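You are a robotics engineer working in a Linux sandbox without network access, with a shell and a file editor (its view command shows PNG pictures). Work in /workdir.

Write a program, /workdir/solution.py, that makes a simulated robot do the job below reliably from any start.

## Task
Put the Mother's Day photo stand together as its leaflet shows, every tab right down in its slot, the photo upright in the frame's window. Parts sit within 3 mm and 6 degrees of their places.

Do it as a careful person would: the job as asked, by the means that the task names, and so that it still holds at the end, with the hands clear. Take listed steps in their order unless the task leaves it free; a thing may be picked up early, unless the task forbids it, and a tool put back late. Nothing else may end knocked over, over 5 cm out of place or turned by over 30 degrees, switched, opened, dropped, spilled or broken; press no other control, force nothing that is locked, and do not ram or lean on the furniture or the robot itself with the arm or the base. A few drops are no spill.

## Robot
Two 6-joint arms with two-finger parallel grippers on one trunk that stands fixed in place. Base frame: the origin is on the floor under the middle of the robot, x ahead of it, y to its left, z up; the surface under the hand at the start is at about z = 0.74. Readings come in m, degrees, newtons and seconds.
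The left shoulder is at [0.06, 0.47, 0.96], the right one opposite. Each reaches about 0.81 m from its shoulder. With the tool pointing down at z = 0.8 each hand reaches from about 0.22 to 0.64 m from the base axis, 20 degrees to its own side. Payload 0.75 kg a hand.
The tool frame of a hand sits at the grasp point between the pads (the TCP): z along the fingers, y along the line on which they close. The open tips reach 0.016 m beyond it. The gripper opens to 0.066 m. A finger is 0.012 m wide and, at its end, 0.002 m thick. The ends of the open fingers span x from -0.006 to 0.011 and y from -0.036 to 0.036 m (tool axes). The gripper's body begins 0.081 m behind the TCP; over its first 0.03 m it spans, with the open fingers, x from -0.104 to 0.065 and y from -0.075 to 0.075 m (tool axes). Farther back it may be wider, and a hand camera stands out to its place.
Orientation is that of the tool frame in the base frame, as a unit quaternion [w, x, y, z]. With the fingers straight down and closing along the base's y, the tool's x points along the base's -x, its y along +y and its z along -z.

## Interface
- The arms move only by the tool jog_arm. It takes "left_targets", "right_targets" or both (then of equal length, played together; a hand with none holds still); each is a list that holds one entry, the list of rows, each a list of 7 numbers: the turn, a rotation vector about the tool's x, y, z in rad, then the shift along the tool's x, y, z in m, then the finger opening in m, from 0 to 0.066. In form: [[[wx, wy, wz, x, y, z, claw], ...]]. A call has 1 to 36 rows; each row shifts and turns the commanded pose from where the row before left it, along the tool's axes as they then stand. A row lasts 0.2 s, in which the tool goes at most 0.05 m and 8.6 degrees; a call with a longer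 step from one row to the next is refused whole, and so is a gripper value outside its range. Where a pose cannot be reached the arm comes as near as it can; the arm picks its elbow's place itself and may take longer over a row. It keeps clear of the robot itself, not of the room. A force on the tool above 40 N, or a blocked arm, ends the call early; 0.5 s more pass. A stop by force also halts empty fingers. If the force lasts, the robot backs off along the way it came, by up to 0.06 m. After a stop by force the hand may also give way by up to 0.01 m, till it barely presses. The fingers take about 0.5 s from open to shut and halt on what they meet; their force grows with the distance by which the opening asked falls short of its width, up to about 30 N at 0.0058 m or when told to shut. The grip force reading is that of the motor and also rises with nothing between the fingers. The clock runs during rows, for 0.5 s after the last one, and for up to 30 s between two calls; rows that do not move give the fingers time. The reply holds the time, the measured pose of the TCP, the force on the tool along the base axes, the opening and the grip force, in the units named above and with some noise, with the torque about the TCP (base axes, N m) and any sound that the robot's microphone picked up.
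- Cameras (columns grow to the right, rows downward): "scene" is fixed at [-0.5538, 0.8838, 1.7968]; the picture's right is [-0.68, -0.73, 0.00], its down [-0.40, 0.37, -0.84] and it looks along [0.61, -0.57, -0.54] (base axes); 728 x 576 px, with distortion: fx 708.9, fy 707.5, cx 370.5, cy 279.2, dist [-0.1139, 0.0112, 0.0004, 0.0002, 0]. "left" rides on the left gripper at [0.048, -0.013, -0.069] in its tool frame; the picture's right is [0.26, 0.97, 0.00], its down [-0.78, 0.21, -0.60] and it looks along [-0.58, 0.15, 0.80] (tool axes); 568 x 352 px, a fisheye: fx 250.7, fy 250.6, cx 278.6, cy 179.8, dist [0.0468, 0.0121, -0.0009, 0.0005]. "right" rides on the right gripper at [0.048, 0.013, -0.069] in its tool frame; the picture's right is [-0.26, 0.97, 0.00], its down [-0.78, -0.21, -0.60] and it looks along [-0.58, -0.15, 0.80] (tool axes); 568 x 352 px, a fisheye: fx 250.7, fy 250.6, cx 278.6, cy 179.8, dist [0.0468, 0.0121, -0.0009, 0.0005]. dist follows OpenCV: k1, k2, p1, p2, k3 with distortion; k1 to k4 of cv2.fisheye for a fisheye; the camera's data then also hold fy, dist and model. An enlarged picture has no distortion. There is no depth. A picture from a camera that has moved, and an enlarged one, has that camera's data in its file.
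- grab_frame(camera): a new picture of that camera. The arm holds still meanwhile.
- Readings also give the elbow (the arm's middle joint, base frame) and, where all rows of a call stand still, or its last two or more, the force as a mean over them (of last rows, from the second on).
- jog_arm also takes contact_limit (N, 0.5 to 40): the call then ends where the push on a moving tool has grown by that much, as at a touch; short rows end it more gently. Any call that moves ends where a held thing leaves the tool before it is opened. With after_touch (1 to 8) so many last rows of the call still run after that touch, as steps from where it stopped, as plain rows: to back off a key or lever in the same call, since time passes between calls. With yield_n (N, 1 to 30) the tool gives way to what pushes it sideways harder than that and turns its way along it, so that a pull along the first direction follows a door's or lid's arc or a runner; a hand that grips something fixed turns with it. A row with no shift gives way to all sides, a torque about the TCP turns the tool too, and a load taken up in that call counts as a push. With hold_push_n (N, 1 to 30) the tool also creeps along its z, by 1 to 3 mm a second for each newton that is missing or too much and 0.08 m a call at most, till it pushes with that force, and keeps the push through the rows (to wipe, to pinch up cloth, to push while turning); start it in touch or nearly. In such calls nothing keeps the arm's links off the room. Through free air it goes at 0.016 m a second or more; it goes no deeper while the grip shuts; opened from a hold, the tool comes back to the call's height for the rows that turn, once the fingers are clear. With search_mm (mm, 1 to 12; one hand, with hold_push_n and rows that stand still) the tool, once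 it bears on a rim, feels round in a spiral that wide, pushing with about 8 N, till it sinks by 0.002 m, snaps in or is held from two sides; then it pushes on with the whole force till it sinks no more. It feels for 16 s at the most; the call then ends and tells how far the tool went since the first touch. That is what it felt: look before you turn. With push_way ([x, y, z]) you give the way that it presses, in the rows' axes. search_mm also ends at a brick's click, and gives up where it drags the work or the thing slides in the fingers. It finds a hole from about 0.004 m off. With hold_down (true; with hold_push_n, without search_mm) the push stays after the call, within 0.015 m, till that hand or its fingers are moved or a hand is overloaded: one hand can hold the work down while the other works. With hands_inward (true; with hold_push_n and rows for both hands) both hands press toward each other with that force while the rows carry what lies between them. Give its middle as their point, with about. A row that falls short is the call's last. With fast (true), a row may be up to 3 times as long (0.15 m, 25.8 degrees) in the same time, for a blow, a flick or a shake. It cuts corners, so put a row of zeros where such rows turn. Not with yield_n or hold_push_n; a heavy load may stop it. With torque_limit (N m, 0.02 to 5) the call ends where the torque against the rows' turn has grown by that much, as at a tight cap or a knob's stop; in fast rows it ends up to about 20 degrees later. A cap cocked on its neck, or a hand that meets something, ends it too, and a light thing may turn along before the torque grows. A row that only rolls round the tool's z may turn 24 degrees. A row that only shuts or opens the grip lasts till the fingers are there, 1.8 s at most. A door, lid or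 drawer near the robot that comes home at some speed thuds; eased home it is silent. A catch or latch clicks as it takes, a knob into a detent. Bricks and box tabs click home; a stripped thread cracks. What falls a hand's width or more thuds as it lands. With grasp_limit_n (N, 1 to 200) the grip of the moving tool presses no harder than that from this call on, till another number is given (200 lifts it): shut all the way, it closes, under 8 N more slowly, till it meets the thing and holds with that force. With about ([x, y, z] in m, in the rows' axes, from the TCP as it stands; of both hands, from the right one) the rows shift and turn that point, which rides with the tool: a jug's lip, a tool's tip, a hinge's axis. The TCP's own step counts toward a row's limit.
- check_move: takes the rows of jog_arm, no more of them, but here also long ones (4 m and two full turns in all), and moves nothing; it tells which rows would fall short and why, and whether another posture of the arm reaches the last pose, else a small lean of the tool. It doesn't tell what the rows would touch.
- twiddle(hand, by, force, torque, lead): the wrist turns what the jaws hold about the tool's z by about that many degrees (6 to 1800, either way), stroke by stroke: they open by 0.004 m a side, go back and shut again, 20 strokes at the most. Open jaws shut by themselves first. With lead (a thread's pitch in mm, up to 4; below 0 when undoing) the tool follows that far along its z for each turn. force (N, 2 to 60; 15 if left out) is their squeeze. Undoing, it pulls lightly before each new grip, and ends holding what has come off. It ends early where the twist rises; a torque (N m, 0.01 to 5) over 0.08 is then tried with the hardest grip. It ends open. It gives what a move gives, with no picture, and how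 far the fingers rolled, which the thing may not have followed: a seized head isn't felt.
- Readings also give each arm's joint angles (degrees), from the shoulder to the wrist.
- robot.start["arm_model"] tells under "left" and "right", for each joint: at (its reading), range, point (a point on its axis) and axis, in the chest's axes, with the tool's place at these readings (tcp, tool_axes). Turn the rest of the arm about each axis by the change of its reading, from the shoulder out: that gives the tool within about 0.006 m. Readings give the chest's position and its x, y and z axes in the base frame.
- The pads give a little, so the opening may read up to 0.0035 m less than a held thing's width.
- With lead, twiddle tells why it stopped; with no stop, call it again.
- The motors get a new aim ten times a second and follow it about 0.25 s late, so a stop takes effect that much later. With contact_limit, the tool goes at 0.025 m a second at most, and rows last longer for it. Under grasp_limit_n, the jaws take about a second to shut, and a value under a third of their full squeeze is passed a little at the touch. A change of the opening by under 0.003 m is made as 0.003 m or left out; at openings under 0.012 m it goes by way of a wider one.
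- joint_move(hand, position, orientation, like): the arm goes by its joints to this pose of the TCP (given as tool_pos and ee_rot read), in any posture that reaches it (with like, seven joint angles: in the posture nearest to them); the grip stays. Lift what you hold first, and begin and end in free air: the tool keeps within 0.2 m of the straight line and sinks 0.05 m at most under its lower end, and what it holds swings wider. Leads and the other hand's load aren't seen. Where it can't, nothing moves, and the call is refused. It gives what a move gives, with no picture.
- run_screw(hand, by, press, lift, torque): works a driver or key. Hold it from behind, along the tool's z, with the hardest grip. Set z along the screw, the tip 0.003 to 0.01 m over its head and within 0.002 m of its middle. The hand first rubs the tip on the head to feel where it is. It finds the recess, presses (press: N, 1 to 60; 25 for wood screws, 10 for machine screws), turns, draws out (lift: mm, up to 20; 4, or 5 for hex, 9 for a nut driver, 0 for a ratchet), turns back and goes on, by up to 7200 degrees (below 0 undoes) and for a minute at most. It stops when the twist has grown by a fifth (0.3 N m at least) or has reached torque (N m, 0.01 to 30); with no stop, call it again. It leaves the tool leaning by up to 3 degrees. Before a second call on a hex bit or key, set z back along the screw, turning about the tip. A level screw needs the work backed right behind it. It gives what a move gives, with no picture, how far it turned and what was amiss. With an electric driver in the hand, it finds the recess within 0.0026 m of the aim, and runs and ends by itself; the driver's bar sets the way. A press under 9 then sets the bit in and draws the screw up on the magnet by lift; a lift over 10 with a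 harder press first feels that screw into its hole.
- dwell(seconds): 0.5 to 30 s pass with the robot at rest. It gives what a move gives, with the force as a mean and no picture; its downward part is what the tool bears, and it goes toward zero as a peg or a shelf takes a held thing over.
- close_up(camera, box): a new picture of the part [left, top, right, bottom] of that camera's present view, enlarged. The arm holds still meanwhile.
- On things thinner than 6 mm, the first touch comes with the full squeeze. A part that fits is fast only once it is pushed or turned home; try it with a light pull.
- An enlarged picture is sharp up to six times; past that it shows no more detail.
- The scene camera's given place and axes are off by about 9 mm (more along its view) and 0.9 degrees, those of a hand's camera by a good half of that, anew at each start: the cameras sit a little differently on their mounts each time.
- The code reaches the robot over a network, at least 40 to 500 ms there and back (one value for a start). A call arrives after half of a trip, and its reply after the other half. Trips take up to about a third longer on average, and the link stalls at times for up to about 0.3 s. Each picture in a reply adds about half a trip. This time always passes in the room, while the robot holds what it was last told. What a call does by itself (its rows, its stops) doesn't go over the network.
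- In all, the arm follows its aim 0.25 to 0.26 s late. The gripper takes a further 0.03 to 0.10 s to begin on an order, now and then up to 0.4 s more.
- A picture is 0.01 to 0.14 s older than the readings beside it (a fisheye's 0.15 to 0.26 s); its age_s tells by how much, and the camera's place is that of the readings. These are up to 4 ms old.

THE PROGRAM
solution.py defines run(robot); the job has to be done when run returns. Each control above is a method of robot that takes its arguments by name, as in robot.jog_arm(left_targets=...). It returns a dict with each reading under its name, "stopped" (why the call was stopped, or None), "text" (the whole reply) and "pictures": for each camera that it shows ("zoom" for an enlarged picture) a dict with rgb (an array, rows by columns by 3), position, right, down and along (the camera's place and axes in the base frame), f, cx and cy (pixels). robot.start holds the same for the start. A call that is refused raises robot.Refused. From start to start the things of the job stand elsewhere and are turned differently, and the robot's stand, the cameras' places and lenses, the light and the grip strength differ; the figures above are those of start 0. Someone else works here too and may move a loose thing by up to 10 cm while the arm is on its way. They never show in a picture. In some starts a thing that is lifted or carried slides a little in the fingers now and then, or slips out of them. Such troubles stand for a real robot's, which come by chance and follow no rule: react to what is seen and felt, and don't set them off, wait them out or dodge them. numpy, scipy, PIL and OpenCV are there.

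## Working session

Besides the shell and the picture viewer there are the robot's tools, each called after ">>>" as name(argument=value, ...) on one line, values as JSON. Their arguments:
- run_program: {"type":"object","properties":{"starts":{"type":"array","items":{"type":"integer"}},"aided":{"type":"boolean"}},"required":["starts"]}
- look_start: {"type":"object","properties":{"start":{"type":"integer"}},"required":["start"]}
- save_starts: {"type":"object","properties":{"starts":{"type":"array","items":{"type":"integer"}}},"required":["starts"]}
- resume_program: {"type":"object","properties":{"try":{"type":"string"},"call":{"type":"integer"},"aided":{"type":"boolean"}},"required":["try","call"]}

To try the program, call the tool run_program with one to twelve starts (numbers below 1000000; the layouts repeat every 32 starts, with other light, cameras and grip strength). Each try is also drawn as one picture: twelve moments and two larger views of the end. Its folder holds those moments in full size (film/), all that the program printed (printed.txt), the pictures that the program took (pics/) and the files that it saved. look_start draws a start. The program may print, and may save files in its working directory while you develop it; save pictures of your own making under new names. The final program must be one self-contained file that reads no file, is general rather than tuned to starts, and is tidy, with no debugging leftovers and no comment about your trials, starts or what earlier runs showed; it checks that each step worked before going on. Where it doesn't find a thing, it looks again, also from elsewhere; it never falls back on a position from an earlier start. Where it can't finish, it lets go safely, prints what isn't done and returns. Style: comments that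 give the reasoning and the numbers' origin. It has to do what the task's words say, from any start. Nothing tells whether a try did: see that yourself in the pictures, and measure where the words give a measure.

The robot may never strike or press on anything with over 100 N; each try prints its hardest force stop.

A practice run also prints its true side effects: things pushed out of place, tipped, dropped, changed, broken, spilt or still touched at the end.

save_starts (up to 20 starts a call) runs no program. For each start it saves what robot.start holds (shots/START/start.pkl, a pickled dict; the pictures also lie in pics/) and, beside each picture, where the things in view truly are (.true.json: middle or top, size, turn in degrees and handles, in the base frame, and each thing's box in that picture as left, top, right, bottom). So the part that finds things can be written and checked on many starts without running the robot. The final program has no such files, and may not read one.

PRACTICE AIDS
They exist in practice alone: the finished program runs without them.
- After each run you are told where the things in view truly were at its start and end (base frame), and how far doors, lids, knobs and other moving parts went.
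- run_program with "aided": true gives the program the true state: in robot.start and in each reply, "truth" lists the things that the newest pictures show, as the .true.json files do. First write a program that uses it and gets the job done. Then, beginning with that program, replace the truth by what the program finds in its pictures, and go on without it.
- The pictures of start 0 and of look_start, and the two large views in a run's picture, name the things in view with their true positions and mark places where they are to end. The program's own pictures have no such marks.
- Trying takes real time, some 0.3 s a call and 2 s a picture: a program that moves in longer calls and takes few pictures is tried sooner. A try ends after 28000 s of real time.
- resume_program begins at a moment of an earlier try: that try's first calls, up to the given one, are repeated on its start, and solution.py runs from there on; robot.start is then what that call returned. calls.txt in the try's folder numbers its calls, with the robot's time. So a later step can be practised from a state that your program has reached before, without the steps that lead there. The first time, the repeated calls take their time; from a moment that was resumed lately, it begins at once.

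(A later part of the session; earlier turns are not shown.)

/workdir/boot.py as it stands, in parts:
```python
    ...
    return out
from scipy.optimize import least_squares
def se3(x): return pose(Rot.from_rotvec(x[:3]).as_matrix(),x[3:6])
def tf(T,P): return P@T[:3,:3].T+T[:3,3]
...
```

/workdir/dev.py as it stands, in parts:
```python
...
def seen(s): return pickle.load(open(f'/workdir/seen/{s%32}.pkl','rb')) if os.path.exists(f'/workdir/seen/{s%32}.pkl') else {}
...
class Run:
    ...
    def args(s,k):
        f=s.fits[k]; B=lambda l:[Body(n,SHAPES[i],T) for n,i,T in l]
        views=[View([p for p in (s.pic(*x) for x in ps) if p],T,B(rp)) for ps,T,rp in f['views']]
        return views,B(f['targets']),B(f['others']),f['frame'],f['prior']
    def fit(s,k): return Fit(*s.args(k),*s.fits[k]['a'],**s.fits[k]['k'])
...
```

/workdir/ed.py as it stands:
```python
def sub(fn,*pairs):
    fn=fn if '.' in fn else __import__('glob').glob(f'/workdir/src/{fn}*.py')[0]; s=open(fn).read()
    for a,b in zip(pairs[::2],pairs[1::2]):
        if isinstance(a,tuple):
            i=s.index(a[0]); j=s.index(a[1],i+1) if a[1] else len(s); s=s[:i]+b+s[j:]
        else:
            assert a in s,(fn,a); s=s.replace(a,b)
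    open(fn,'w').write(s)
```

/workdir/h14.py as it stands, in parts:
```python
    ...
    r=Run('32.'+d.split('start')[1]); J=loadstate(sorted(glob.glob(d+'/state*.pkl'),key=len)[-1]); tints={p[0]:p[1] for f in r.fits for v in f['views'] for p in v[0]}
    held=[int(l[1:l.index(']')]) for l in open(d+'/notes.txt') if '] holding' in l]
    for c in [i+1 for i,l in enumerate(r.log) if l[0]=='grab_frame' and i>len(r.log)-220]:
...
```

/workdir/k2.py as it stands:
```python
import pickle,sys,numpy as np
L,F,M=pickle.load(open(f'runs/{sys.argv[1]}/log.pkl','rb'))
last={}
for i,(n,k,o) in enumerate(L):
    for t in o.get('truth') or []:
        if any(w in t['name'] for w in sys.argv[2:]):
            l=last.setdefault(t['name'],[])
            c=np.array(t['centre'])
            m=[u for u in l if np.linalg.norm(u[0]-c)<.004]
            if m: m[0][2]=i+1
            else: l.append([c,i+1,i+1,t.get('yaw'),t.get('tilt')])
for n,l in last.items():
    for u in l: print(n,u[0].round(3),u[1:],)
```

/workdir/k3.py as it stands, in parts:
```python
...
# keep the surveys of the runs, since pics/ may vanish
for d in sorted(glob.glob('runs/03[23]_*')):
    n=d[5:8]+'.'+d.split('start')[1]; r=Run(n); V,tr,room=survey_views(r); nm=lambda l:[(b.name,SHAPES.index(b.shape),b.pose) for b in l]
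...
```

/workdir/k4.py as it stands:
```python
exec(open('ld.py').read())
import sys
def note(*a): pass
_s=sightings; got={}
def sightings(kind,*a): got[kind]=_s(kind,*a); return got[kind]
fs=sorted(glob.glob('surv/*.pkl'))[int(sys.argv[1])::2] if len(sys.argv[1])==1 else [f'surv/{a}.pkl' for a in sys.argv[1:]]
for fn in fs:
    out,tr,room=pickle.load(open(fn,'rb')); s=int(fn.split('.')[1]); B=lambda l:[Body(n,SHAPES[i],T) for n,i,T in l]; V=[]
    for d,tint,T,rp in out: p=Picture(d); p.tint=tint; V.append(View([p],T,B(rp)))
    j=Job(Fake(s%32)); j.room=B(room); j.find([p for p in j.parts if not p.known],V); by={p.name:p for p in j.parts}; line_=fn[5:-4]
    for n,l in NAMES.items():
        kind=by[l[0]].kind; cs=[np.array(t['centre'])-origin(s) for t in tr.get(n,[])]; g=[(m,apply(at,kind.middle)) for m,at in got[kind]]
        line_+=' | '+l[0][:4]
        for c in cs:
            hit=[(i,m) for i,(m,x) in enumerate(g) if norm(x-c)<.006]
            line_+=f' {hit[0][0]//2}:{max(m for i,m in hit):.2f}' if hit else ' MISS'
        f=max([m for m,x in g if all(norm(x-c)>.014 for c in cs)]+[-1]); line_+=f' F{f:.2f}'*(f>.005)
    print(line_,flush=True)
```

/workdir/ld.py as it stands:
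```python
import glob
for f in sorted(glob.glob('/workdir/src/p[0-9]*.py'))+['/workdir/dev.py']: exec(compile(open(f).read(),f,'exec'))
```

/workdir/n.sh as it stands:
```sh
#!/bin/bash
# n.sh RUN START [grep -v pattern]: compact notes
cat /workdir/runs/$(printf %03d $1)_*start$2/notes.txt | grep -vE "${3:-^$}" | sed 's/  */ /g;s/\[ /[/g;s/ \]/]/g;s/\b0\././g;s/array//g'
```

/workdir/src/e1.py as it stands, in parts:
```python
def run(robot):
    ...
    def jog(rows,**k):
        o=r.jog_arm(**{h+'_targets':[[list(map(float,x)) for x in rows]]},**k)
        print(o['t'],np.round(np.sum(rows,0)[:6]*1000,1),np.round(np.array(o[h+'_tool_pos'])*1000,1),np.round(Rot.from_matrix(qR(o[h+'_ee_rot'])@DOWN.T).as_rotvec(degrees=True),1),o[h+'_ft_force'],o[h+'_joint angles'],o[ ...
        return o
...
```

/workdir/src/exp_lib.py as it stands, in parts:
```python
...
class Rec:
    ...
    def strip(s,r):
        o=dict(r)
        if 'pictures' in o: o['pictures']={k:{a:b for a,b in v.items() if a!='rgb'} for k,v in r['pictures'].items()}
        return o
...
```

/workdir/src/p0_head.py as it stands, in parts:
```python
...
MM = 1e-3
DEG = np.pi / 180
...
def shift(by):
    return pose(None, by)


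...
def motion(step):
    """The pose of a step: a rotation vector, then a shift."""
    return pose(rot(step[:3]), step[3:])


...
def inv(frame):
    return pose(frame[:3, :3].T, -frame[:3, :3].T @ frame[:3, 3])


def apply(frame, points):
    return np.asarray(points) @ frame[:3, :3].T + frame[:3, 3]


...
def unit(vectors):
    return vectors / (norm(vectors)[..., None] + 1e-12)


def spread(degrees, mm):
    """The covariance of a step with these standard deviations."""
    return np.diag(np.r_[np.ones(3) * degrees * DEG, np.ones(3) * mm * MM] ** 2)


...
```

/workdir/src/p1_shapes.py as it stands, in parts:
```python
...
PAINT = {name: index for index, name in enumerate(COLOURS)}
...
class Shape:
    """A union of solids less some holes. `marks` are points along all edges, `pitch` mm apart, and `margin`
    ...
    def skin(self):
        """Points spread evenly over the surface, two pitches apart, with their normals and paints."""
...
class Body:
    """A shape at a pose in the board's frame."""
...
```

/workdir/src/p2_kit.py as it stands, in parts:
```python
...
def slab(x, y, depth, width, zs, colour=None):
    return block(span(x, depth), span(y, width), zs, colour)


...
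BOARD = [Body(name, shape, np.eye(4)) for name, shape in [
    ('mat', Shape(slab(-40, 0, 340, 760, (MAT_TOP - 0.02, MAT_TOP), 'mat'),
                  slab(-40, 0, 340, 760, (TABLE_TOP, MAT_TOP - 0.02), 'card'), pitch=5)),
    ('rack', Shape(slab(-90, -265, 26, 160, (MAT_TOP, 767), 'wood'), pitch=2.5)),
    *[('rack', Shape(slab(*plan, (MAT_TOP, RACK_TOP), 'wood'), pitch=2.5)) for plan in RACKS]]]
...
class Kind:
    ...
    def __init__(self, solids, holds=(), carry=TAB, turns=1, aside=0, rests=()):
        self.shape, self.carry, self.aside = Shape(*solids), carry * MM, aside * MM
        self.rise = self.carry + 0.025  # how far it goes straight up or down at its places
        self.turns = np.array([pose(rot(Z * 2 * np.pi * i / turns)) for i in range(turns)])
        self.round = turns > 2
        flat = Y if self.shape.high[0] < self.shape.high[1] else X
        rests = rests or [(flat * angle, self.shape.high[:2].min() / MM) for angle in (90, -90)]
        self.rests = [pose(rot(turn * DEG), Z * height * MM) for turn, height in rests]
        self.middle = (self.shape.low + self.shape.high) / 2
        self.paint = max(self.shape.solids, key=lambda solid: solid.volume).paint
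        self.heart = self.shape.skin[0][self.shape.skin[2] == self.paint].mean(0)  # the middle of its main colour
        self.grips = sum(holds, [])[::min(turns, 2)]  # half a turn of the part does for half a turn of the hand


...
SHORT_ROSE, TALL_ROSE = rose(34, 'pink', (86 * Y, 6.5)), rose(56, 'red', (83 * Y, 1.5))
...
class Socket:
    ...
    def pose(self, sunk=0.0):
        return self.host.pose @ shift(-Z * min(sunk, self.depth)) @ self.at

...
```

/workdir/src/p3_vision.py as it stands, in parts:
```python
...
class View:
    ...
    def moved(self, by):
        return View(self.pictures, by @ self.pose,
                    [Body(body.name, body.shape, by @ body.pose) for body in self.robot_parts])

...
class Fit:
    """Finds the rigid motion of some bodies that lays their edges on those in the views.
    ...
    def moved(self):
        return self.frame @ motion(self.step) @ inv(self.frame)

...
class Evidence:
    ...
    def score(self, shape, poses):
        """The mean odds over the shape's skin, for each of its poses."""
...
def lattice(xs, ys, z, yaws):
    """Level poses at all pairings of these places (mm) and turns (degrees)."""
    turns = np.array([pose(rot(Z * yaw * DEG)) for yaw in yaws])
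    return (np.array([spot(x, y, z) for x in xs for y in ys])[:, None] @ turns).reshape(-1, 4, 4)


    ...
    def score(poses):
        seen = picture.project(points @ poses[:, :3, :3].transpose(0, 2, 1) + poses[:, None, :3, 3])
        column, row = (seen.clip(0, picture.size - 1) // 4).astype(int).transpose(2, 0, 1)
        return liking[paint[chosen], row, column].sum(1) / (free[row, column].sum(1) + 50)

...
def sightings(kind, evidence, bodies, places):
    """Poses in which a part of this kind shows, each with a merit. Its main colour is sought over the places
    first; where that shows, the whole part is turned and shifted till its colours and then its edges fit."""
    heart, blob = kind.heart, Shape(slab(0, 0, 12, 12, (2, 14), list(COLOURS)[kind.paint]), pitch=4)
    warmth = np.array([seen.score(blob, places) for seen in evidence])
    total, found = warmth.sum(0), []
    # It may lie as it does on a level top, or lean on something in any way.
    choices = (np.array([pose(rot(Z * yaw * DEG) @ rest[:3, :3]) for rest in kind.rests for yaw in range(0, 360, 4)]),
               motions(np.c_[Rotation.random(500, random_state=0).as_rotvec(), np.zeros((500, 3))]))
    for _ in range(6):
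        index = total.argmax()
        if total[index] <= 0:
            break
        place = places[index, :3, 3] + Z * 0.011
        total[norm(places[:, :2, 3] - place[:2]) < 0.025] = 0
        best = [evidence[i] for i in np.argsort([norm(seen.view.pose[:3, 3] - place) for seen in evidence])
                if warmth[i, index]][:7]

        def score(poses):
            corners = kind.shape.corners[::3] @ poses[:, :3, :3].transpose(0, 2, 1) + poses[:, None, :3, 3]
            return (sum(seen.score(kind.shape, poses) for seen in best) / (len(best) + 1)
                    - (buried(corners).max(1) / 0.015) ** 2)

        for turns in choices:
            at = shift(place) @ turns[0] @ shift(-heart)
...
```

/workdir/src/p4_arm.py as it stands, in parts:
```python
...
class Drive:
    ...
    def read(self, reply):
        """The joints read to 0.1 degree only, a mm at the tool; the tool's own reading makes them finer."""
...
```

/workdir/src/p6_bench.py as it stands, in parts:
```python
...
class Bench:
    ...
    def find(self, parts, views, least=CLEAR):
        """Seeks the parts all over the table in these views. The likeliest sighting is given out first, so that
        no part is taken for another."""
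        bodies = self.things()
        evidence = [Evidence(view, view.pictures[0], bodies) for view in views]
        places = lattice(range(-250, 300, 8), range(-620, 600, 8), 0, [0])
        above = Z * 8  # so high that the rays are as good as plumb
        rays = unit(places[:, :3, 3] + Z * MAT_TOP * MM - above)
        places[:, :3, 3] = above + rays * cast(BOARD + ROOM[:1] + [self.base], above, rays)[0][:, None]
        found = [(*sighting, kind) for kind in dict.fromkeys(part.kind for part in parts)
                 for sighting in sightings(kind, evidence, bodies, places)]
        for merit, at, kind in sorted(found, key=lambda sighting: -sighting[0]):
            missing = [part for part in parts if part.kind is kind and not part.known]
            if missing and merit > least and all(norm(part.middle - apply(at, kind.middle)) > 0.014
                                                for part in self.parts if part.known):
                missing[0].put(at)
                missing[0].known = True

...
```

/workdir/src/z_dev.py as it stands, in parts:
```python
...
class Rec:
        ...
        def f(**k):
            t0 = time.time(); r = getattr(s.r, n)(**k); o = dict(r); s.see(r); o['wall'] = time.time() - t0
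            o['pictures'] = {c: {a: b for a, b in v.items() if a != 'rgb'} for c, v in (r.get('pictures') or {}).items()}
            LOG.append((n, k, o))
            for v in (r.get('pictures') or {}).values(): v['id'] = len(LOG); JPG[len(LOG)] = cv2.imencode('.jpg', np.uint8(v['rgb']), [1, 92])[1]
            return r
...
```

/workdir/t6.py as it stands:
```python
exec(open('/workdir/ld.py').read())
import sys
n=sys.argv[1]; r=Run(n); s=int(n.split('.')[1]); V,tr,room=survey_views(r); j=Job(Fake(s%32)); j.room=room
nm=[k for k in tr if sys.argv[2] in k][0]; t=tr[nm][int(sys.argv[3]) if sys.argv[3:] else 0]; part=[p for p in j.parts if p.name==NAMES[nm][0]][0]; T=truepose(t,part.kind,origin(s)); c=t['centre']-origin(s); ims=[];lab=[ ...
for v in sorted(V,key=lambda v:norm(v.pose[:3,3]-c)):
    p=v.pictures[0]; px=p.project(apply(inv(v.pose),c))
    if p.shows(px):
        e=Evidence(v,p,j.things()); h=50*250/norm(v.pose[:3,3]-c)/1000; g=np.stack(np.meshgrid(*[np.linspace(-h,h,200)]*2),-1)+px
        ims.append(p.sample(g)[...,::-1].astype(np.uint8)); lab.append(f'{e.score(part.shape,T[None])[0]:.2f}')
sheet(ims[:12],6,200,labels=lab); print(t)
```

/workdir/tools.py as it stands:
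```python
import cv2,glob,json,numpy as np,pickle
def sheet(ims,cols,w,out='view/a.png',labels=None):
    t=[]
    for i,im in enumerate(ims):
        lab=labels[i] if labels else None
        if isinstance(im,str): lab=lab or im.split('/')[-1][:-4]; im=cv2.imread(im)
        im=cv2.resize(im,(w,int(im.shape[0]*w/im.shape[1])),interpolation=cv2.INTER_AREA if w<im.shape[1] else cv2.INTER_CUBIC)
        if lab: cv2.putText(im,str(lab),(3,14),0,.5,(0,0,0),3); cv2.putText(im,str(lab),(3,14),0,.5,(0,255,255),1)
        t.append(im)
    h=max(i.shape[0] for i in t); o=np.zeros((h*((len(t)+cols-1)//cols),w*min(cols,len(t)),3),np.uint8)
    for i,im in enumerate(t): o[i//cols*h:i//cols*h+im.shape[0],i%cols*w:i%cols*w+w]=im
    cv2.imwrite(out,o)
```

```bash
cd /workdir && sed -i 's/\*(f>.005)/*int(f>.005)/' k4.py; export OMP_NUM_THREADS=1; (python3 k4.py 0 > /tmp/a.txt 2>&1 & python3 k4.py 1 > /tmp/b.txt 2>&1; wait); sort /tmp/a.txt /tmp/b.txt
```

```text
032.33 | hat MISS | plan 0:0.93 | firs 1:0.26 0:0.93 F0.13 | tall 0:0.48 F0.02
032.38 | hat 0:1.36 | plan 0:0.77 | firs 1:0.41 0:0.78 F0.09 | tall 0:0.54
032.43 | hat 0:1.86 | plan 0:1.07 | firs 0:1.03 1:0.50 | tall 0:0.49 F0.09
032.44 | hat 0:1.73 | plan 0:0.91 | firs 1:0.73 0:0.66 | tall 0:0.04
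032.46 | hat 0:1.90 | plan 0:1.05 | firs 1:0.64 0:0.44 F0.14 | tall 0:0.73
032.49 | hat 0:1.46 | plan 0:0.55 | firs 1:1.00 0:0.94 | tall 0:0.73 F0.20
032.50 | hat 0:0.93 | plan 0:0.71 | firs 0:0.81 1:0.74 F0.08 | tall 0:0.76 F0.14
032.51 | hat 0:1.60 | plan 0:0.49 | firs 1:0.09 0:0.81 | tall 0:0.45 F0.15
032.52 | hat 0:1.99 F0.04 | plan 0:0.79 | firs 0:0.33 1:0.69 | tall 0:0.40 F0.05
032.62 | hat 0:2.02 F0.01 | plan 0:1.01 | firs 0:0.98 1:0.52 | tall 0:0.76
032.63 | hat 0:1.32 | plan 0:1.04 | firs 0:0.98 1:0.52 | tall 0:0.17
032.88 | hat 0:-0.19 | plan MISS | firs 1:0.58 0:0.61 | tall 0:0.57
033.34 | hat 0:1.11 | plan 0:0.96 | firs 1:0.73 0:0.33 F0.16 | tall 0:0.96
033.35 | hat 0:0.42 F0.15 | plan 0:0.69 | firs 1:0.69 0:0.66 F0.05 | tall 0:0.76 F0.05
033.36 | hat 0:1.61 | plan MISS | firs 0:0.59 1:0.57 | tall 0:0.84
033.47 | hat 0:1.79 | plan 0:0.82 | firs 1:0.57 0:0.37 | tall 0:0.16
033.48 | hat 0:1.25 | plan 0:0.63 | firs 1:1.03 0:0.83 | tall 0:1.02
033.53 | hat 0:1.38 | plan 0:0.39 | firs 0:0.88 1:0.74 F0.13 | tall 0:0.70
033.55 | hat 0:2.12 F0.04 | plan 0:0.81 | firs 0:0.70 1:0.89 F0.02 | tall 0:0.69
033.60 | hat 0:1.59 | plan 0:0.97 | firs 0:0.74 1:0.45 | tall 0:0.36 F0.09
033.61 | hat 0:1.36 | plan 0:1.15 | firs 0:0.81 1:1.02 F0.02 | tall 0:0.63
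033.64 | hat 0:1.86 F0.02 | plan 0:1.05 | firs 1:0.48 0:1.07 | tall 0:0.85 F0.20
033.71 | hat 0:1.64 | plan 0:0.98 | firs 1:0.57 0:0.67 | tall 0:0.76
033.89 | hat 0:1.42 | plan 0:1.00 | firs 1:0.75 0:0.48 | tall 0:0.91 F0.01
```

```bash
cd /workdir && ./n.sh 32 88 fit | grep -E "sighting (straw|box)" | awk -F'[][]' '$2<70' | head -16; ./n.sh 32 33 fit | grep -E "sighting (straw)" | head -4; python3 k2.py 032_start88 hat planter | awk '{print}' | head -12 | cut -c1-90; python3 k2.py 032_start33 hat | head -2; python3 t6.py 32.88 planter
```

```text
[49] sighting straw [-140.85 312.99 754.33] 7 .39 166 1.48
[49] sighting straw [-140.8 313.18 753.85] 7 .33 173 1.48
[49] sighting straw [-121.3 -15.39 771.5] 7 .28 536 .64
[49] sighting straw [-121.34 -15.16 767.77] 7 .29 427 .80
[49] sighting straw [-30.12 -85.02 765.73] 7 .38 227 .17
[49] sighting straw [-32.89 -90.38 754.64] 7 .62 249 .04
[49] sighting straw [-171.47 425.85 776.12] 5 .02 413 1.19
[49] sighting straw [-179.27 437.95 767.31] 5 .01 332 1.20
[49] sighting straw [-68.68 486.8 759.02] 6 .05 444 .95
[49] sighting straw [-65.87 495.21 749.78] 6 .06 328 1.00
[49] sighting straw [-229.22 236.03 761.13] 6 .22 478 .69
[49] sighting straw [-232.7 235.76 750.15] 6 .20 359 .79
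[49] sighting box [-28.81 39.52 779.64] 7 .13 463 .40
[49] sighting box [-34.8 21.33 778.42] 7 .09 438 .42
[49] sighting box [-16.73 79.68 766.17] 7 .11 455 .49
[49] sighting box [-36.21 40.78 792.31] 7 .11 671 .41
[52] sighting straw [144.8 66.24 760.07] 7 .25 251 2.69
[52] sighting straw [150.37 59.27 750.21] 7 .33 212 3.19
[52] sighting straw [142.06 197.98 766.14] 7 .20 321 3.56
[52] sighting straw [150.15 205.16 760.01] 7 .13 201 3.51
little sun hat [0.361 0.307 0.757] [1, 429, -167.0, 0]
little sun hat [0.361 0.306 0.792] [430, 430, -167.0, 1]
little sun hat [ 0.503 -0.035  1.184] [431, 431, 91.0, 16]
little sun hat [ 0.523 -0.066  0.974] [432, 432, 91.0, 3]
little sun hat [ 0.525 -0.063  0.953] [433, 495, 92.0, 3]
little sun hat [ 0.526 -0.064  0.948] [441, 480, 92.0, 2]
little sun hat [ 0.526 -0.063  0.943] [442, 496, 92.0, 3]
little sun hat [ 0.526 -0.063  0.939] [443, 636, 92.0, 2]
little sun hat [ 0.525 -0.064  0.959] [458, 464, 91.0, 1]
little sun hat [ 0.527 -0.064  0.935] [503, 699, 91.0, 0]
little sun hat [ 0.531 -0.066  0.935] [700, 1028, 91.0, 0]
matchbox planter [ 0.374 -0.023  0.763] [1, 630, 51.0, 0]
little sun hat [0.318 0.199 0.757] [1, 302, 50.0, 0]
little sun hat [0.315 0.198 0.791] [303, 303, 51.0, 0]
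{'name': 'matchbox planter', 'centre': [0.374, -0.023, 0.763], 'size': [0.054, 0.024, 0.028], 'yaw': 51.0, 'tilt': 0, 'foot_top_z': [0.749, 0.777]}
```

View /workdir/view/a.png

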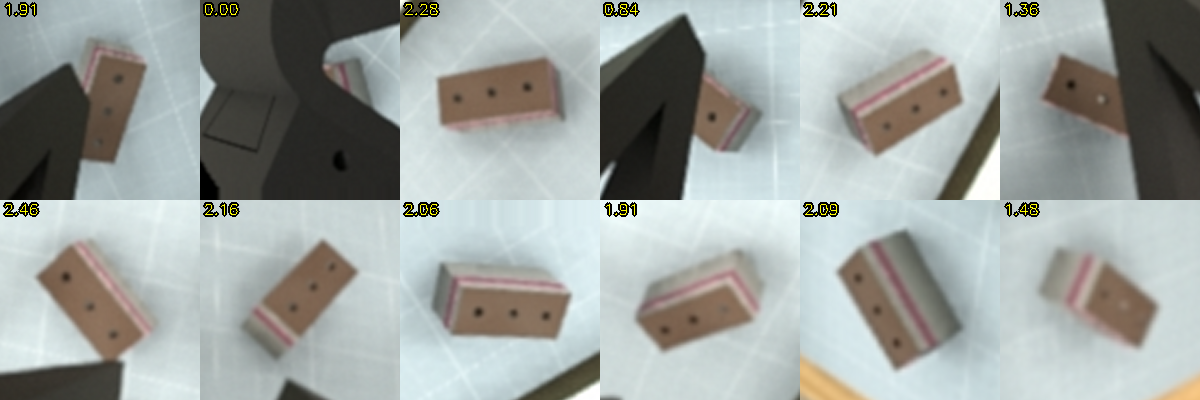

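```bash
cd /workdir && python3 t6.py 32.88 hat; cp view/a.png view/b.png; python3 t6.py 32.33 hat; python3 -c "
import cv2,numpy as np
a=cv2.imread('view/a.png');b=cv2.imread('view/b.png');cv2.imwrite('view/a.png',np.vstack([b,a]))"; sed -n '/^class Fit/,/^class Evidence/p' src/p3_vision.py
```

```text
{'name': 'little sun hat', 'centre': [0.361, 0.307, 0.757], 'size': [0.043, 0.043, 0.016], 'yaw': -167.0, 'tilt': 0, 'foot_top_z': [0.749, 0.765]}
{'name': 'little sun hat', 'centre': [0.318, 0.199, 0.757], 'size': [0.043, 0.043, 0.016], 'yaw': 50.0, 'tilt': 0, 'foot_top_z': [0.749, 0.765]}
class Fit:
    """Finds the rigid motion of some bodies that lays their edges on those in the views.

    The motion is sought as a step in `frame` with the covariance `prior`. Afterwards `moved` is that motion
    in the board's frame, `info` the inverse covariance that the pictures alone give the step, and `share`
    the part of the expected edge points that was found."""

    def __init__(self, views, targets, others, frame, prior, spacing=7):
        self.views, self.targets, self.others, self.frame = views, targets, others, frame
        self.spacing, self.prior = spacing, prior
        self.step, self.info = np.zeros(6), np.zeros((6, 6))
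        self.share, self.count, self.found = 0.0, 0, 0.0
        for doubt, widths in ((1, (3, 2, 1.2)), (0, (1.5, 1, 0.7, 0.7))):
            self.gather(doubt)
            if self.count < 8:
                break
            if doubt:
                self.search()
            for width in widths:
                self.refine(width)

    @property
    def moved(self):
        return self.frame @ motion(self.step) @ inv(self.frame)

    def gather(self, doubt):
        """Collects the edges at the present step, looking as far to their sides as the prior asks."""
        self.origin = self.step.copy()
        targets = [Body(body.name, body.shape, self.moved @ body.pose) for body in self.targets]
        others = [body for body in self.others if body not in self.targets]
        sigma = np.sqrt(np.diag(self.prior))
        self.edges = []
        for view in self.views:
            nearest = min(self.targets, key=lambda body: norm(body.pose[:3, 3] - view.pose[:3, 3]))
            far = max(norm(nearest.pose[:3, 3] - view.pose[:3, 3]), 0.08)
            lever = min(norm(apply(nearest.pose, nearest.shape.corners) - self.frame[:3, 3]).max() / far, 1)
            angle = 2.5 * np.hypot(sigma[:3].max() * lever, sigma[3:].max() / min(far, 0.2))
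            for picture in view.pictures:
                reach = int(min(4 + doubt * angle * picture.focal[0], 70))
                self.edges.append(Edges(view, picture, targets, others, reach, self.spacing))
        self.edges = [edges for edges in self.edges if len(edges.points)]
        self.count = sum(len(edges.points) for edges in self.edges)

    def slopes(self, edges):
        """The edges were gathered at the step `origin`; this is how they lie at the present one."""
        return edges.slopes(self.frame @ motion(self.origin), step_of(inv(motion(self.origin)) @ motion(self.step)))

    def search(self):
        """Draws steps from the prior, keeps those that match best and draws again round them, ever closer.
        This gets past neighbouring edges, at which a mere descent would stop."""
        random = np.random.default_rng(0)
        stride = self.count // 350 + 1
        slopes = [self.slopes(edges)[1][::stride] for edges in self.edges]
        root = np.linalg.cholesky(self.prior)
        sway = np.vstack(slopes) @ root
        strength, axes = np.linalg.eigh(sway.T @ sway / len(sway))
        draws = random.normal(size=(2500, 6))
        draws[0] = 0
        for width in np.geomspace(max(np.sqrt(strength.sum()) / 3.5, 1.5), 1.2, 7):
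            total = 0
            for edges, slope in zip(self.edges, slopes):
                gaps = np.subtract.outer(*[np.arange(edges.score.shape[1])] * 2)
                near = np.exp(-gaps ** 2 * 2 / width ** 2)
                table = np.pad((edges.score[::stride] ** 4 @ near) ** 0.25, ((0, 0), (1, 1)))
                index = (draws @ (slope @ root).T + edges.reach + 1.5).clip(0, table.shape[1] - 1).astype(int)
                total = total + table[np.arange(len(slope)), index].sum(1)
            best = draws[np.argsort((draws ** 2).sum(1) * 0.004 - total / len(sway))[:30]]
            scatter = np.minimum(0.5 * width / np.sqrt(strength + 1e-9), 0.5)
            draws = np.r_[best, best.repeat(25, 0) + random.normal(size=(750, 6)) * scatter @ axes.T]
        self.step = root @ best[0]

    def refine(self, width):
        """One Gauss-Newton step toward the nearest good edge of each point."""
        info, pull, self.found = np.zeros((6, 6)), np.zeros(6), 0.0
        for edges in self.edges:
            shifts, slope = self.slopes(edges)
            misses = edges.offset - shifts[:, None]
            scale = max(edges.picture.focal[0] / 500, 1)  # the shapes are no finer in a close-up
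            weights = edges.score / (1 + (misses / (width * scale)) ** 2) ** 2
            pick = np.arange(len(shifts)), weights.argmax(1)
            edges.miss, edges.weight = misses[pick], weights[pick]
            edges.hit = (np.abs(edges.miss) < 1.2 * scale) & (edges.score[pick] > 0.15)
            # Neighbouring points err alike, so each counts as good to a pixel only.
            info += slope.T * edges.weight @ slope / scale ** 2
            pull += slope.T @ (edges.weight * edges.miss) / scale ** 2
            self.found += edges.hit.sum()
        stiffness = np.linalg.inv(self.prior)
        self.step = self.step + np.linalg.solve(info + stiffness, pull - stiffness @ self.step)
        self.info, self.share = info, self.found / self.count


class Evidence:
```

View /workdir/view/a.png

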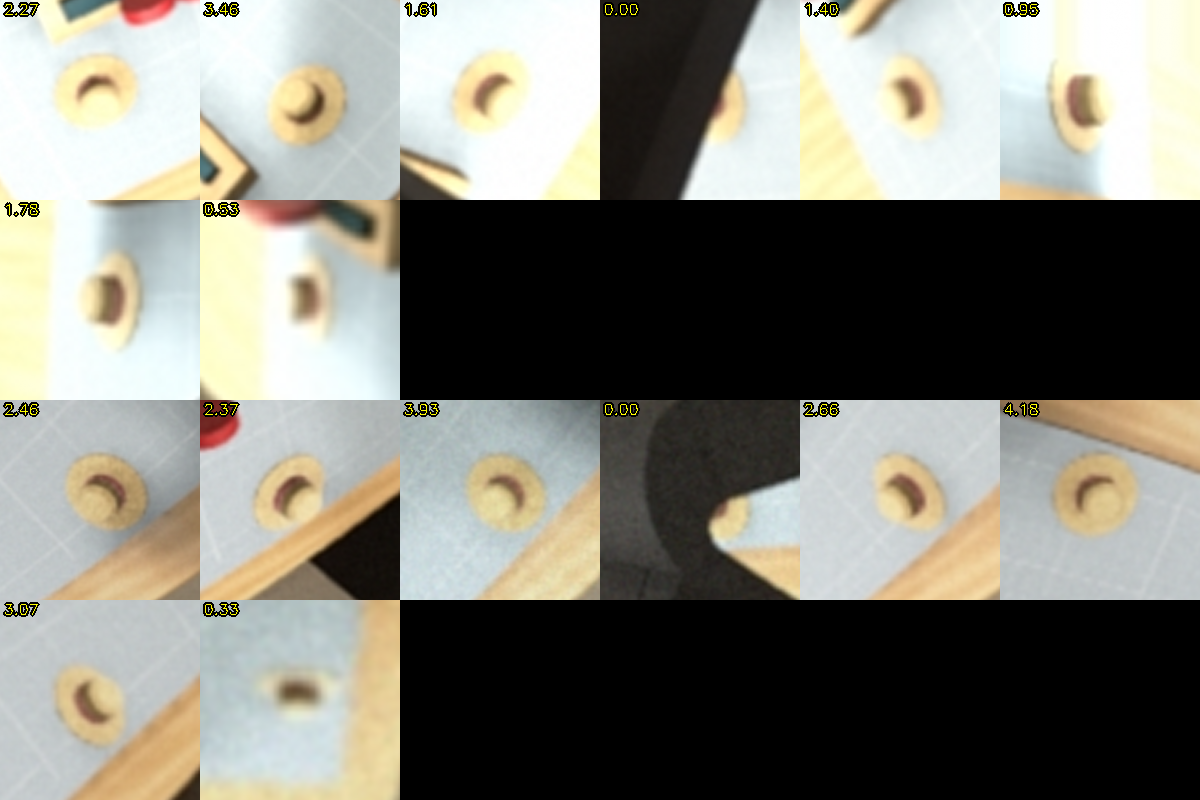

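```bash
cd /workdir && cp -r src bak_src_033 && python3 - <<'E'
from ed import sub
sub('p0','from scipy.optimize import least_squares\n','from scipy.ndimage import grey_opening\n')
sub('p3',('    """Poses in which a part of this kind shows','    # It may lie as it does'),
'''    """Poses in which a part of this kind shows, each with a merit. Its main colours are sought over a grid of places
    first; where they show, the whole part is turned and shifted till its colours and then its edges fit."""
    heart, grid, places, found = kind.heart, places.shape[:2], places.reshape(-1, 4, 4), []
    blobs = [Shape(slab(0, 0, 12, 12, (2, 14), colour), pitch=4)
             for colour, paint in PAINT.items() if np.mean(kind.shape.skin[2] == paint) > 0.15]
    warmth = np.array([[seen.score(blob, places) for seen in evidence] for blob in blobs])
    # A patch that runs on for 11 places is no part, but some surface in an odd light.
    total = warmth.sum(1).reshape(-1, *grid).clip(0)
    total = (total - np.maximum(grey_opening(total, (1, 11, 1)), grey_opening(total, (1, 1, 11)))).max(0).ravel()
''','for _ in range(6):\n        index','for _ in range(8):\n        index','if warmth[i, index]]','if warmth[:, i, index].any()]')
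sub('p6','''        places = lattice(range(-250, 300, 8), range(-620, 600, 8), 0, [0])
''','''        xs, ys = range(-250, 300, 8), range(-620, 600, 8)
        places = lattice(xs, ys, 0, [0])
''','sightings(kind, evidence, bodies, places)]','sightings(kind, evidence, bodies, places.reshape(len(xs), len(ys), 4, 4))]')
sub('p2','''        self.paint = max(self.shape.solids, key=lambda solid: solid.volume).paint
        self.heart = self.shape.skin[0][self.shape.skin[2] == self.paint].mean(0)''','''        paint = max(self.shape.solids, key=lambda solid: solid.volume).paint
        self.heart = self.shape.skin[0][self.shape.skin[2] == paint].mean(0)''')
E
grep -n least_squares src/p*.py; grep -n "least_squares" tools.py dev.py ld.py | head -3; export OMP_NUM_THREADS=1; time (python3 k4.py 0 > /tmp/a.txt 2>&1 & python3 k4.py 1 > /tmp/b.txt 2>&1; wait); sort /tmp/a.txt /tmp/b.txt
```

```text
                                       ~~~~~~^^^^^^^^^^^^^^^^^^^^^^^^^^^^^^^^^^^^^^^
                                       ~~~~~~^^^^^^^^^^^^^^^^^^^^^^^^^^^^^^^^^^^^^^^
                                      ~~^^^^^^^^^
                                      ~~^^^^^^^^^
                                     ^^^^^^^^^^
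                                     ^^^^^^^^^^
                    ~~~~~~~~~^^^^^^^^^^^^^^^^^^^^^^^^^^^^^^^^^^^^^^^^^^^^^^^^^^^^^^^^^^^^^^^^
                    ~~~~~~~~~^^^^^^^^^^^^^^^^^^^^^^^^^^^^^^^^^^^^^^^^^^^^^^^^^^^^^^^^^^^^^^^^
    def sightings(kind,*a): got[kind]=_s(kind,*a); return got[kind]
    def sightings(kind,*a): got[kind]=_s(kind,*a); return got[kind]
    for sighting in sightings(kind, evidence, bodies, places.reshape(len(xs), len(ys), 4, 4))]
    for sighting in sightings(kind, evidence, bodies, places.reshape(len(xs), len(ys), 4, 4))]
    j=Job(Fake(s%32)); j.room=B(room); j.find([p for p in j.parts if not p.known],V); by={p.name:p for p in j.parts}; line_=fn[5:-4]
    j=Job(Fake(s%32)); j.room=B(room); j.find([p for p in j.parts if not p.known],V); by={p.name:p for p in j.parts}; line_=fn[5:-4]
    note('  sighting', list(COLOURS)[kind.paint], apply(at, kind.middle) / MM, len(best), fit.share, fit.count, score(at[None])[0])  #D
    note('  sighting', list(COLOURS)[kind.paint], apply(at, kind.middle) / MM, len(best), fit.share, fit.count, score(at[None])[0])  #D
  File "/workdir/k4.py", line 10, in <module>
  File "/workdir/k4.py", line 10, in <module>
  File "/workdir/k4.py", line 5, in sightings
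  File "/workdir/k4.py", line 5, in sightings
  File "/workdir/src/p3_vision.py", line 436, in sightings
  File "/workdir/src/p3_vision.py", line 436, in sightings
  File "/workdir/src/p6_bench.py", line 146, in find
  File "/workdir/src/p6_bench.py", line 146, in find
AttributeError: 'Kind' object has no attribute 'paint'
AttributeError: 'Kind' object has no attribute 'paint'
Traceback (most recent call last):
Traceback (most recent call last):
real	0m4.002s
user	0m7.348s
sys	0m0.404s
```

```bash
cd /workdir && sed -i "s/list(COLOURS)\[kind.paint\], apply/list(COLOURS)[blobs[0].paints[0]], apply/" src/p3_vision.py; export OMP_NUM_THREADS=1; time (python3 k4.py 0 > /tmp/a.txt 2>&1 & python3 k4.py 1 > /tmp/b.txt 2>&1; wait); sort /tmp/a.txt /tmp/b.txt | head -30
```

```text
Still running in the background as job /tmp/bash_jobs.1000/60b956ea30b5 (pid 3904).
```

```bash
cd /workdir && cat /tmp/bash_jobs.1000/60b956ea30b5/stdout | cut -c1-150; cat st4.py | cut -c1-300; python3 st4.py 033 rose | cut -c1-150 | head -70
```

```text
032.33 | hat 0:1.26 | plan 0:0.94 | firs 1:0.26 0:0.93 F0.10 | tall 0:0.48 F0.07
032.38 | hat 0:1.36 | plan 0:0.78 | firs 1:0.41 0:0.78 F0.10 | tall 0:0.54 F0.05
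032.43 | hat 0:1.86 | plan 0:1.06 F0.06 | firs 0:1.03 1:0.50 | tall 0:0.49 F0.11
032.44 | hat 0:1.73 F0.03 | plan 0:0.91 | firs 1:0.73 0:0.66 | tall 0:0.04
032.46 | hat 0:1.90 | plan 0:1.05 | firs 1:0.64 0:0.44 F0.14 | tall 0:0.73 F0.12
032.49 | hat 0:1.46 | plan 0:0.55 F0.04 | firs 1:1.00 0:0.94 F0.11 | tall 0:0.73 F0.20
032.50 | hat 0:0.93 F0.01 | plan 0:0.73 | firs 0:0.81 1:0.74 F0.08 | tall 0:0.76 F0.14
032.51 | hat 0:1.60 | plan 0:0.49 | firs 1:0.09 0:0.81 F0.12 | tall 0:0.45 F0.15
032.52 | hat 0:1.99 F0.04 | plan 0:0.84 | firs 0:0.33 1:0.69 F0.07 | tall 1:0.40 F0.05
032.62 | hat 0:2.02 | plan 0:0.98 | firs 0:0.98 1:0.52 F0.27 | tall 0:0.76 F0.12
032.63 | hat 0:1.32 | plan 0:1.03 | firs 0:0.98 1:0.52 F0.05 | tall 2:0.17 F0.08
032.88 | hat 0:-0.19 | plan 0:0.78 | firs 1:0.58 0:0.61 F0.21 | tall 0:0.57
033.34 | hat 0:1.11 F0.02 | plan 0:0.88 | firs 1:0.73 0:0.33 F0.16 | tall 0:0.96 F0.07
033.35 | hat 0:0.42 F0.22 | plan 0:0.69 | firs 1:0.69 0:0.66 F0.05 | tall 0:0.76 F0.17
033.36 | hat 0:1.65 F0.03 | plan 1:0.73 | firs 0:0.59 1:0.57 F0.22 | tall 0:0.84 F0.10
033.47 | hat 0:1.79 | plan 0:0.83 | firs 1:0.57 0:0.37 | tall 0:0.16
033.48 | hat 0:1.26 | plan 0:0.67 | firs 2:1.06 0:0.85 F0.33 | tall 0:1.15 F0.46
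033.53 | hat 0:1.47 F0.02 | plan 0:0.42 | firs 0:0.88 1:0.74 F0.13 | tall 0:0.70 F0.11
033.55 | hat 0:2.12 F0.04 | plan 0:0.82 | firs 0:0.70 1:0.89 F0.03 | tall 1:0.69 F0.14
033.60 | hat 0:1.59 F0.03 | plan 0:0.94 | firs 0:0.74 2:0.45 | tall 0:0.36 F0.29
033.61 | hat 0:1.36 F0.04 | plan 0:1.15 | firs 0:0.81 1:1.02 F0.02 | tall 0:0.63 F0.13
033.64 | hat 0:1.86 F0.02 | plan 0:1.05 | firs 1:0.48 0:1.07 F0.08 | tall 0:0.85 F0.24
033.71 | hat 0:1.64 F0.02 | plan 0:0.97 | firs 1:0.57 0:0.67 F0.25 | tall 0:0.76 F0.04
033.89 | hat 0:1.42 F0.05 | plan 0:0.85 | firs 1:0.75 0:0.48 F0.12 | tall 0:0.91 F0.05
import glob,re,sys,numpy as np
num=lambda s:np.array(re.findall(r'-?\d+\.?\d*',s),float); F=lambda a:','.join(f'{x:.1f}' for x in a)
for f in sorted(glob.glob(f'runs/{int(sys.argv[1]):03d}_*/notes.txt')):
    L=[l.split(' ',1)[1].strip() for l in open(f) if l.startswith('[') and 'fit' not in l and 'views' not in l]; out=[]; name=''
    for i,l in enumerate(L):
        if l.startswith('ADVANCE'): name=l
        if sys.argv[2] not in name: continue
        if l.startswith('near'): out.append(' | p '+F(num(l.split('peck')[1])[3:6]))
        if l.startswith('sink') and not out[-1].startswith((' c',' s')): out.append(' s'+F(num(l)[5:6]))
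        if l.startswith('check '): out.append(f" c{l[6]} {F(num(l)[:2])} z{F(num(L[i-1])[5:6])} t{np.hypot(*num(L[i-1])[:2]):.0f}")
    if len(out)>3: print(f[14:16],''.join(out))
34  | p -0.1,0.4,-2.5 cT -0.3,0.5 z-2.2 t1 | p 0.4,0.1,-2.4 cT 0.5,0.1 z-2.2 t1 | p 1.3,0.1,-2.2 cT 0.5,0.3 z-2.2 t0
35  | p 0.6,-0.3,-3.7 cT 0.6,0.2 z-3.4 t1 | p 1.1,-0.5,-1.6 s-4.7 cT 0.4,-0.4 z-4.8 t1 | p 0.1,0.7,-2.2 cT 0.1,0.2 z-2.2 t1
36  | p 0.2,0.4,-2.0 cT -0.0,0.2 z-2.3 t1 | p 0.6,-0.8,-1.1 s-4.2 cT -0.6,-0.7 z-4.3 t2 | p 0.5,-0.1,-3.3 cT 0.1,0.2 z-2.8 t1
47  | p -0.2,0.6,-2.5 cT -0.5,0.2 z-2.4 t1 | p 0.6,-0.1,-2.7 cT 0.3,-0.1 z-3.0 t1 | p 0.3,-0.8,-2.7 cT -0.2,0.1 z-3.0 t1
48  | p -1.0,-0.5,-2.4 cT 0.2,0.4 z-2.9 t1 | p 0.4,0.1,-3.1 cT -0.2,-0.2 z-3.3 t0 | p -2.0,0.7,-0.7 s-3.6 cF 2.3,-0.9 z-0.2 t0 | p -0.3,0.1,-2.0 cT -0
53  | p 1.3,0.0,-4.4 cF 1.5,0.4 z-0.2 t0 | p 0.2,0.6,-3.5 cT -0.2,0.3 z-3.7 t1 | p -0.3,-0.4,-2.7 cT -0.2,-0.1 z-3.2 t1 | p -0.9,0.7,-3.5 cF -2.2,0.8 
55  | p -0.6,0.1,-3.3 cF -2.2,4.1 z0.5 t2 | p -0.7,-1.0,-4.3 cF -0.1,-1.2 z-6.4 t1 | p -0.0,0.0,-1.8 s-6.7 cF -1.2,0.4 z-6.3 t2 | p -0.5,0.2,-3.9 cF 0
60  | p -0.2,-0.0,-3.3 cT 0.1,-0.8 z-4.0 t2 | p -0.1,0.3,-3.4 cT 0.3,0.1 z-3.5 t0 | p -0.3,-1.6,-3.1 cF 0.6,-0.8 z-3.2 t2 | p 0.1,-0.2,-2.2 cF -1.2,-1
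61  | p -0.6,-0.8,-3.7 cT -0.4,-0.5 z-3.7 t1 | p -0.5,-0.3,-2.5 cT -0.5,-0.4 z-2.4 t0 | p 0.4,0.5,-1.9 s-4.9 cT 0.3,0.4 z-5.0 t0
64  | p -0.0,-0.5,-3.9 cT -0.2,-0.3 z-4.0 t1 | p -0.0,0.7,-2.3 cT -0.2,0.5 z-2.1 t1 | p -1.4,-0.6,-3.8 cF -1.9,5.1 z-4.4 t1 | p -0.6,0.3,-1.3 s-4.5 cT
71  | p 0.3,-0.3,-3.0 cT 0.4,-0.2 z-2.9 t0 | p 0.1,-1.3,-3.2 cT 0.2,-0.6 z-3.5 t1 | p 0.5,-0.4,-3.2 cT 0.5,-0.2 z-3.4 t0
89  | p -0.2,-0.2,-2.6 cT -0.3,0.3 z-2.5 t1 | p 1.1,-0.3,-3.6 cT 0.5,-0.4 z-3.4 t1 | p -0.7,-1.1,-4.5 cT 0.2,-0.3 z-3.3 t1
```

```bash
cd /workdir && cat > k5.py <<'E'
import glob,re,sys,pickle,numpy as np
num=lambda s:np.array(re.findall(r'-?\d+\.?\d*',s),float)
rows=[]
for d in sorted(glob.glob(f'runs/{sys.argv[1]}_*')):
    log=pickle.load(open(d+'/log.pkl','rb'))[0]; L=[l.strip() for l in open(d+'/notes.txt') if l.startswith('[')]; name=''
    for i,l in enumerate(L):
        c=int(l[1:l.index(']')])
        if 'ADVANCE' in l: name=l
        if 'rose' in name and '] check ' in l:
            tall='tall' in name; ts=[t for t in log[c-2][2].get('truth') or [] if ('tall' if tall else 'short') in t['name'] and t['tilt']<30]
            if not ts: continue
            t=max(ts,key=lambda t:t['centre'][2]); true=(.791-t['foot_top_z'][0])*1000; s=num(L[i-1])[1:]; f=num(L[i-2].split('rose')[1])
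            rows.append((true,-s[5],np.hypot(*num(l)[1:3]),'True' in l,f[0],f[1],d[-2:],c))
rows.sort()
print(len(rows))
for r in rows:
    if abs(r[0]-r[1])>1.2 or r[0]<1.5 or not r[3]: print('true %.0f meas %.1f lat %.1f %s share %.2f n %d %s@%d'%r)
E
python3 k5.py 033
```

```text
51
true -3 meas -4.0 lat 0.5 False share 0.68 n 62 55@691
true -1 meas -1.5 lat 0.4 False share 0.84 n 146 53@763
true 0 meas -0.1 lat 1.6 False share 0.95 n 168 53@778
true 0 meas 0.8 lat 3.6 False share 0.75 n 103 55@707
true 0 meas 2.7 lat 0.8 True share 0.82 n 78 64@793
true 1 meas -0.5 lat 4.7 False share 0.69 n 103 55@643
true 1 meas 0.0 lat 1.6 False share 0.91 n 127 60@663
true 1 meas 0.1 lat 2.3 False share 0.91 n 181 53@747
true 1 meas 0.2 lat 1.9 False share 0.69 n 159 55@786
true 1 meas 0.2 lat 1.5 False share 0.92 n 181 53@632
true 1 meas 0.2 lat 2.5 False share 0.88 n 159 48@831
true 1 meas 6.3 lat 1.2 False share 0.85 n 78 55@676
true 4 meas 3.2 lat 1.0 False share 0.47 n 103 60@648
true 4 meas 3.8 lat 1.3 False share 0.93 n 123 55@953
true 4 meas 4.4 lat 5.4 False share 0.76 n 70 64@776
true 6 meas 4.5 lat 0.4 True share 0.96 n 74 55@723
true 6 meas 6.4 lat 1.2 False share 0.69 n 84 55@658
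```

```bash
cd /workdir && cat > k6.py <<'E'
exec(open('ld.py').read())
import sys
rows=[]
for d in sorted(glob.glob('runs/03[23]_*'))[int(sys.argv[1])::2]:
    n=d[5:8]+'.'+d.split('start')[1]; r=Run(n)
    held=[int(l[1:l.index(']')]) for l in open(d+'/notes.txt') if '] holding' in l]
    for c in held:
        k=next((i for i,f in enumerate(r.fits) if f['call']==c),None); k2=next((i for i,f in enumerate(r.fits) if f['call']>c and 'rose' in f['targets'][0][0]),None)
        side=r.log[c-1][1]['camera']
        if k2 is None or any(side+'_targets' in l[1] for l in r.log[c:r.fits[k2]['call']]): continue
        f=r.fits[k2]; T=f['frame']@motion(f['step'])@inv(f['frame'])@f['targets'][0][2]; kind=TALL_ROSE if 'tall' in f['targets'][0][0] else SHORT_ROSE
        ts=[t for t in r.log[c-1][2].get('truth') or [] if 'rose' in t['name'] and t['tilt']<30]
        if not ts or f['share']<.5: continue
        t=max(ts,key=lambda t:t['foot_top_z'][0]); wz=T[2,3]*1000-t['foot_top_z'][0]*1000
        views,_,others,_,_=r.args(k); others=[b for b in others if b.name!=f['targets'][0][0]]+BOARD; h=apply(T,kind.heart)
        ang=np.arccos(unit(views[0].pose[:3,3]-h)@T[:3,2])/DEG; out=[]
        for s in 0,-4:
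            G=T@shift(Z*s*MM); ft=Fit(views,[Body('p',kind.shape,G)],others,G@shift(kind.heart),spread(np.array([2,2,.01]),np.array([1,1,3])),2)
            out+=[(apply(ft.moved@G,kind.heart)-h)@T[:3,2]*1000+wz,ft.share]
        print('ang %3.0f watcher %4.1f own %4.1f (%.2f) %4.1f (%.2f) n%d %s@%d'%(ang,wz,*out,ft.count,n,c))
E
export OMP_NUM_THREADS=1; (python3 k6.py 0 > /tmp/a.txt 2>&1 & python3 k6.py 1 > /tmp/b.txt 2>&1; wait); sort -k2 -n /tmp/a.txt /tmp/b.txt | awk 'NR%2==0' | head -70
```

```text
ang   7 watcher  1.8 own  1.8 (0.00) -2.2 (0.00) n0 033.47@679
ang   8 watcher  0.7 own  0.7 (0.00) -3.3 (0.00) n0 033.55@955
ang   9 watcher  1.3 own  1.3 (0.00) -2.7 (0.00) n0 033.55@857
ang  10 watcher -0.2 own -0.2 (0.00) -4.2 (0.00) n0 033.47@628
ang  11 watcher  0.7 own  0.7 (0.00) -3.3 (0.00) n0 032.51@864
ang  12 watcher  1.3 own  1.3 (0.00) -2.7 (0.00) n0 032.44@624
ang  13 watcher  0.6 own  0.6 (0.00) -3.4 (0.00) n0 032.44@605
ang  14 watcher  0.8 own  0.8 (0.00) -3.2 (0.00) n1 033.35@577
ang  15 watcher  0.9 own  0.9 (0.00) -3.1 (0.00) n3 033.48@813
ang  17 watcher  0.9 own  0.9 (0.00) -3.1 (0.00) n0 032.38@614
ang  18 watcher  1.5 own  1.5 (0.00) -2.5 (0.00) n1 033.36@1053
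ang  26 watcher  1.6 own  1.6 (0.00) -2.4 (0.00) n6 033.53@619
ang  29 watcher  0.7 own  0.7 (0.00) -3.3 (0.00) n4 032.43@721
ang  30 watcher  0.9 own -0.4 (1.00) -1.8 (1.00) n13 033.55@660
ang  31 watcher  2.0 own  2.4 (0.89)  0.9 (0.95) n19 033.34@630
ang  33 watcher  0.1 own  0.8 (0.77) -0.6 (0.80) n20 033.89@752
ang  34 watcher  1.1 own  1.7 (0.79)  0.5 (0.82) n22 033.48@762
ang  36 watcher  0.7 own -1.2 (0.80) -2.8 (0.74) n19 033.55@709
ang  38 watcher  0.4 own -0.0 (0.91) -1.3 (0.91) n22 033.34@520
ang  41 watcher  1.1 own  0.7 (0.77) -0.3 (0.67) n30 032.38@668
ang  52 watcher  1.1 own  1.3 (0.89)  0.8 (0.87) n38 033.35@685
ang  77 watcher -0.1 own  0.4 (0.92)  0.3 (0.96) n69 032.49@603
ang  85 watcher  0.1 own  0.8 (0.92)  0.7 (0.93) n87 032.43@935
ang  85 watcher -0.1 own  0.9 (0.93)  0.9 (0.94) n90 033.89@700
ang  87 watcher -0.3 own  0.0 (0.74) -0.0 (0.75) n111 033.60@665
ang  88 watcher  0.5 own  0.4 (0.91)  0.4 (0.90) n109 032.43@952
ang  88 watcher  0.6 own  0.2 (0.81)  0.2 (0.79) n92 033.53@732
ang  90 watcher  0.7 own  0.7 (0.90)  0.7 (0.91) n90 033.35@631
ang  91 watcher  0.5 own  0.7 (0.89)  0.7 (0.84) n104 032.44@676
ang  93 watcher  0.8 own  1.0 (0.89)  0.9 (0.87) n99 032.62@691
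ang  96 watcher  1.9 own  1.1 (0.79)  1.1 (0.77) n109 032.88@987
ang  97 watcher  0.9 own  0.1 (0.79)  0.1 (0.79) n106 033.53@780
ang  99 watcher  1.2 own  0.9 (0.87)  0.9 (0.88) n112 032.33@729
ang  99 watcher -2.8 own  0.7 (0.69)  0.7 (0.67) n89 032.50@841
ang 100 watcher  1.3 own  1.1 (0.81)  1.2 (0.79) n100 033.60@581
ang 101 watcher  0.6 own  0.6 (0.70)  0.7 (0.76) n111 032.50@850
ang 103 watcher  0.6 own  1.2 (0.87)  1.1 (0.84) n91 032.50@655
ang 105 watcher  1.3 own  1.0 (0.73)  0.9 (0.74) n100 032.88@883
ang 107 watcher  0.8 own  0.9 (0.82)  0.9 (0.83) n86 032.46@507
ang 108 watcher  0.2 own  0.5 (0.80)  0.4 (0.81) n73 032.46@579
ang 110 watcher  0.6 own  1.8 (0.89)  1.6 (0.86) n77 032.43@859
ang 110 watcher -5.9 own  1.1 (0.79) -8.1 (0.36) n76 032.49@553
ang 112 watcher  1.1 own  1.1 (0.96)  1.0 (0.86) n91 033.48@679
ang 113 watcher  1.3 own  0.9 (0.87)  0.9 (0.79) n92 032.38@535
ang 114 watcher  0.0 own -0.0 (0.84) -0.1 (0.86) n95 033.71@556
ang 122 watcher  1.2 own  0.7 (0.88)  0.4 (0.78) n86 032.63@922
ang 124 watcher  0.5 own  0.5 (0.85)  0.3 (0.86) n105 032.49@667
ang 125 watcher  1.2 own  1.8 (0.81)  1.7 (0.80) n89 032.46@628
ang 128 watcher -0.3 own  0.9 (0.87)  0.4 (0.62) n96 032.52@627
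ang 129 watcher  0.4 own  0.9 (0.87)  0.7 (0.81) n86 032.44@1180
ang 131 watcher  0.5 own  0.3 (0.91)  0.1 (0.91) n117 033.47@753
```

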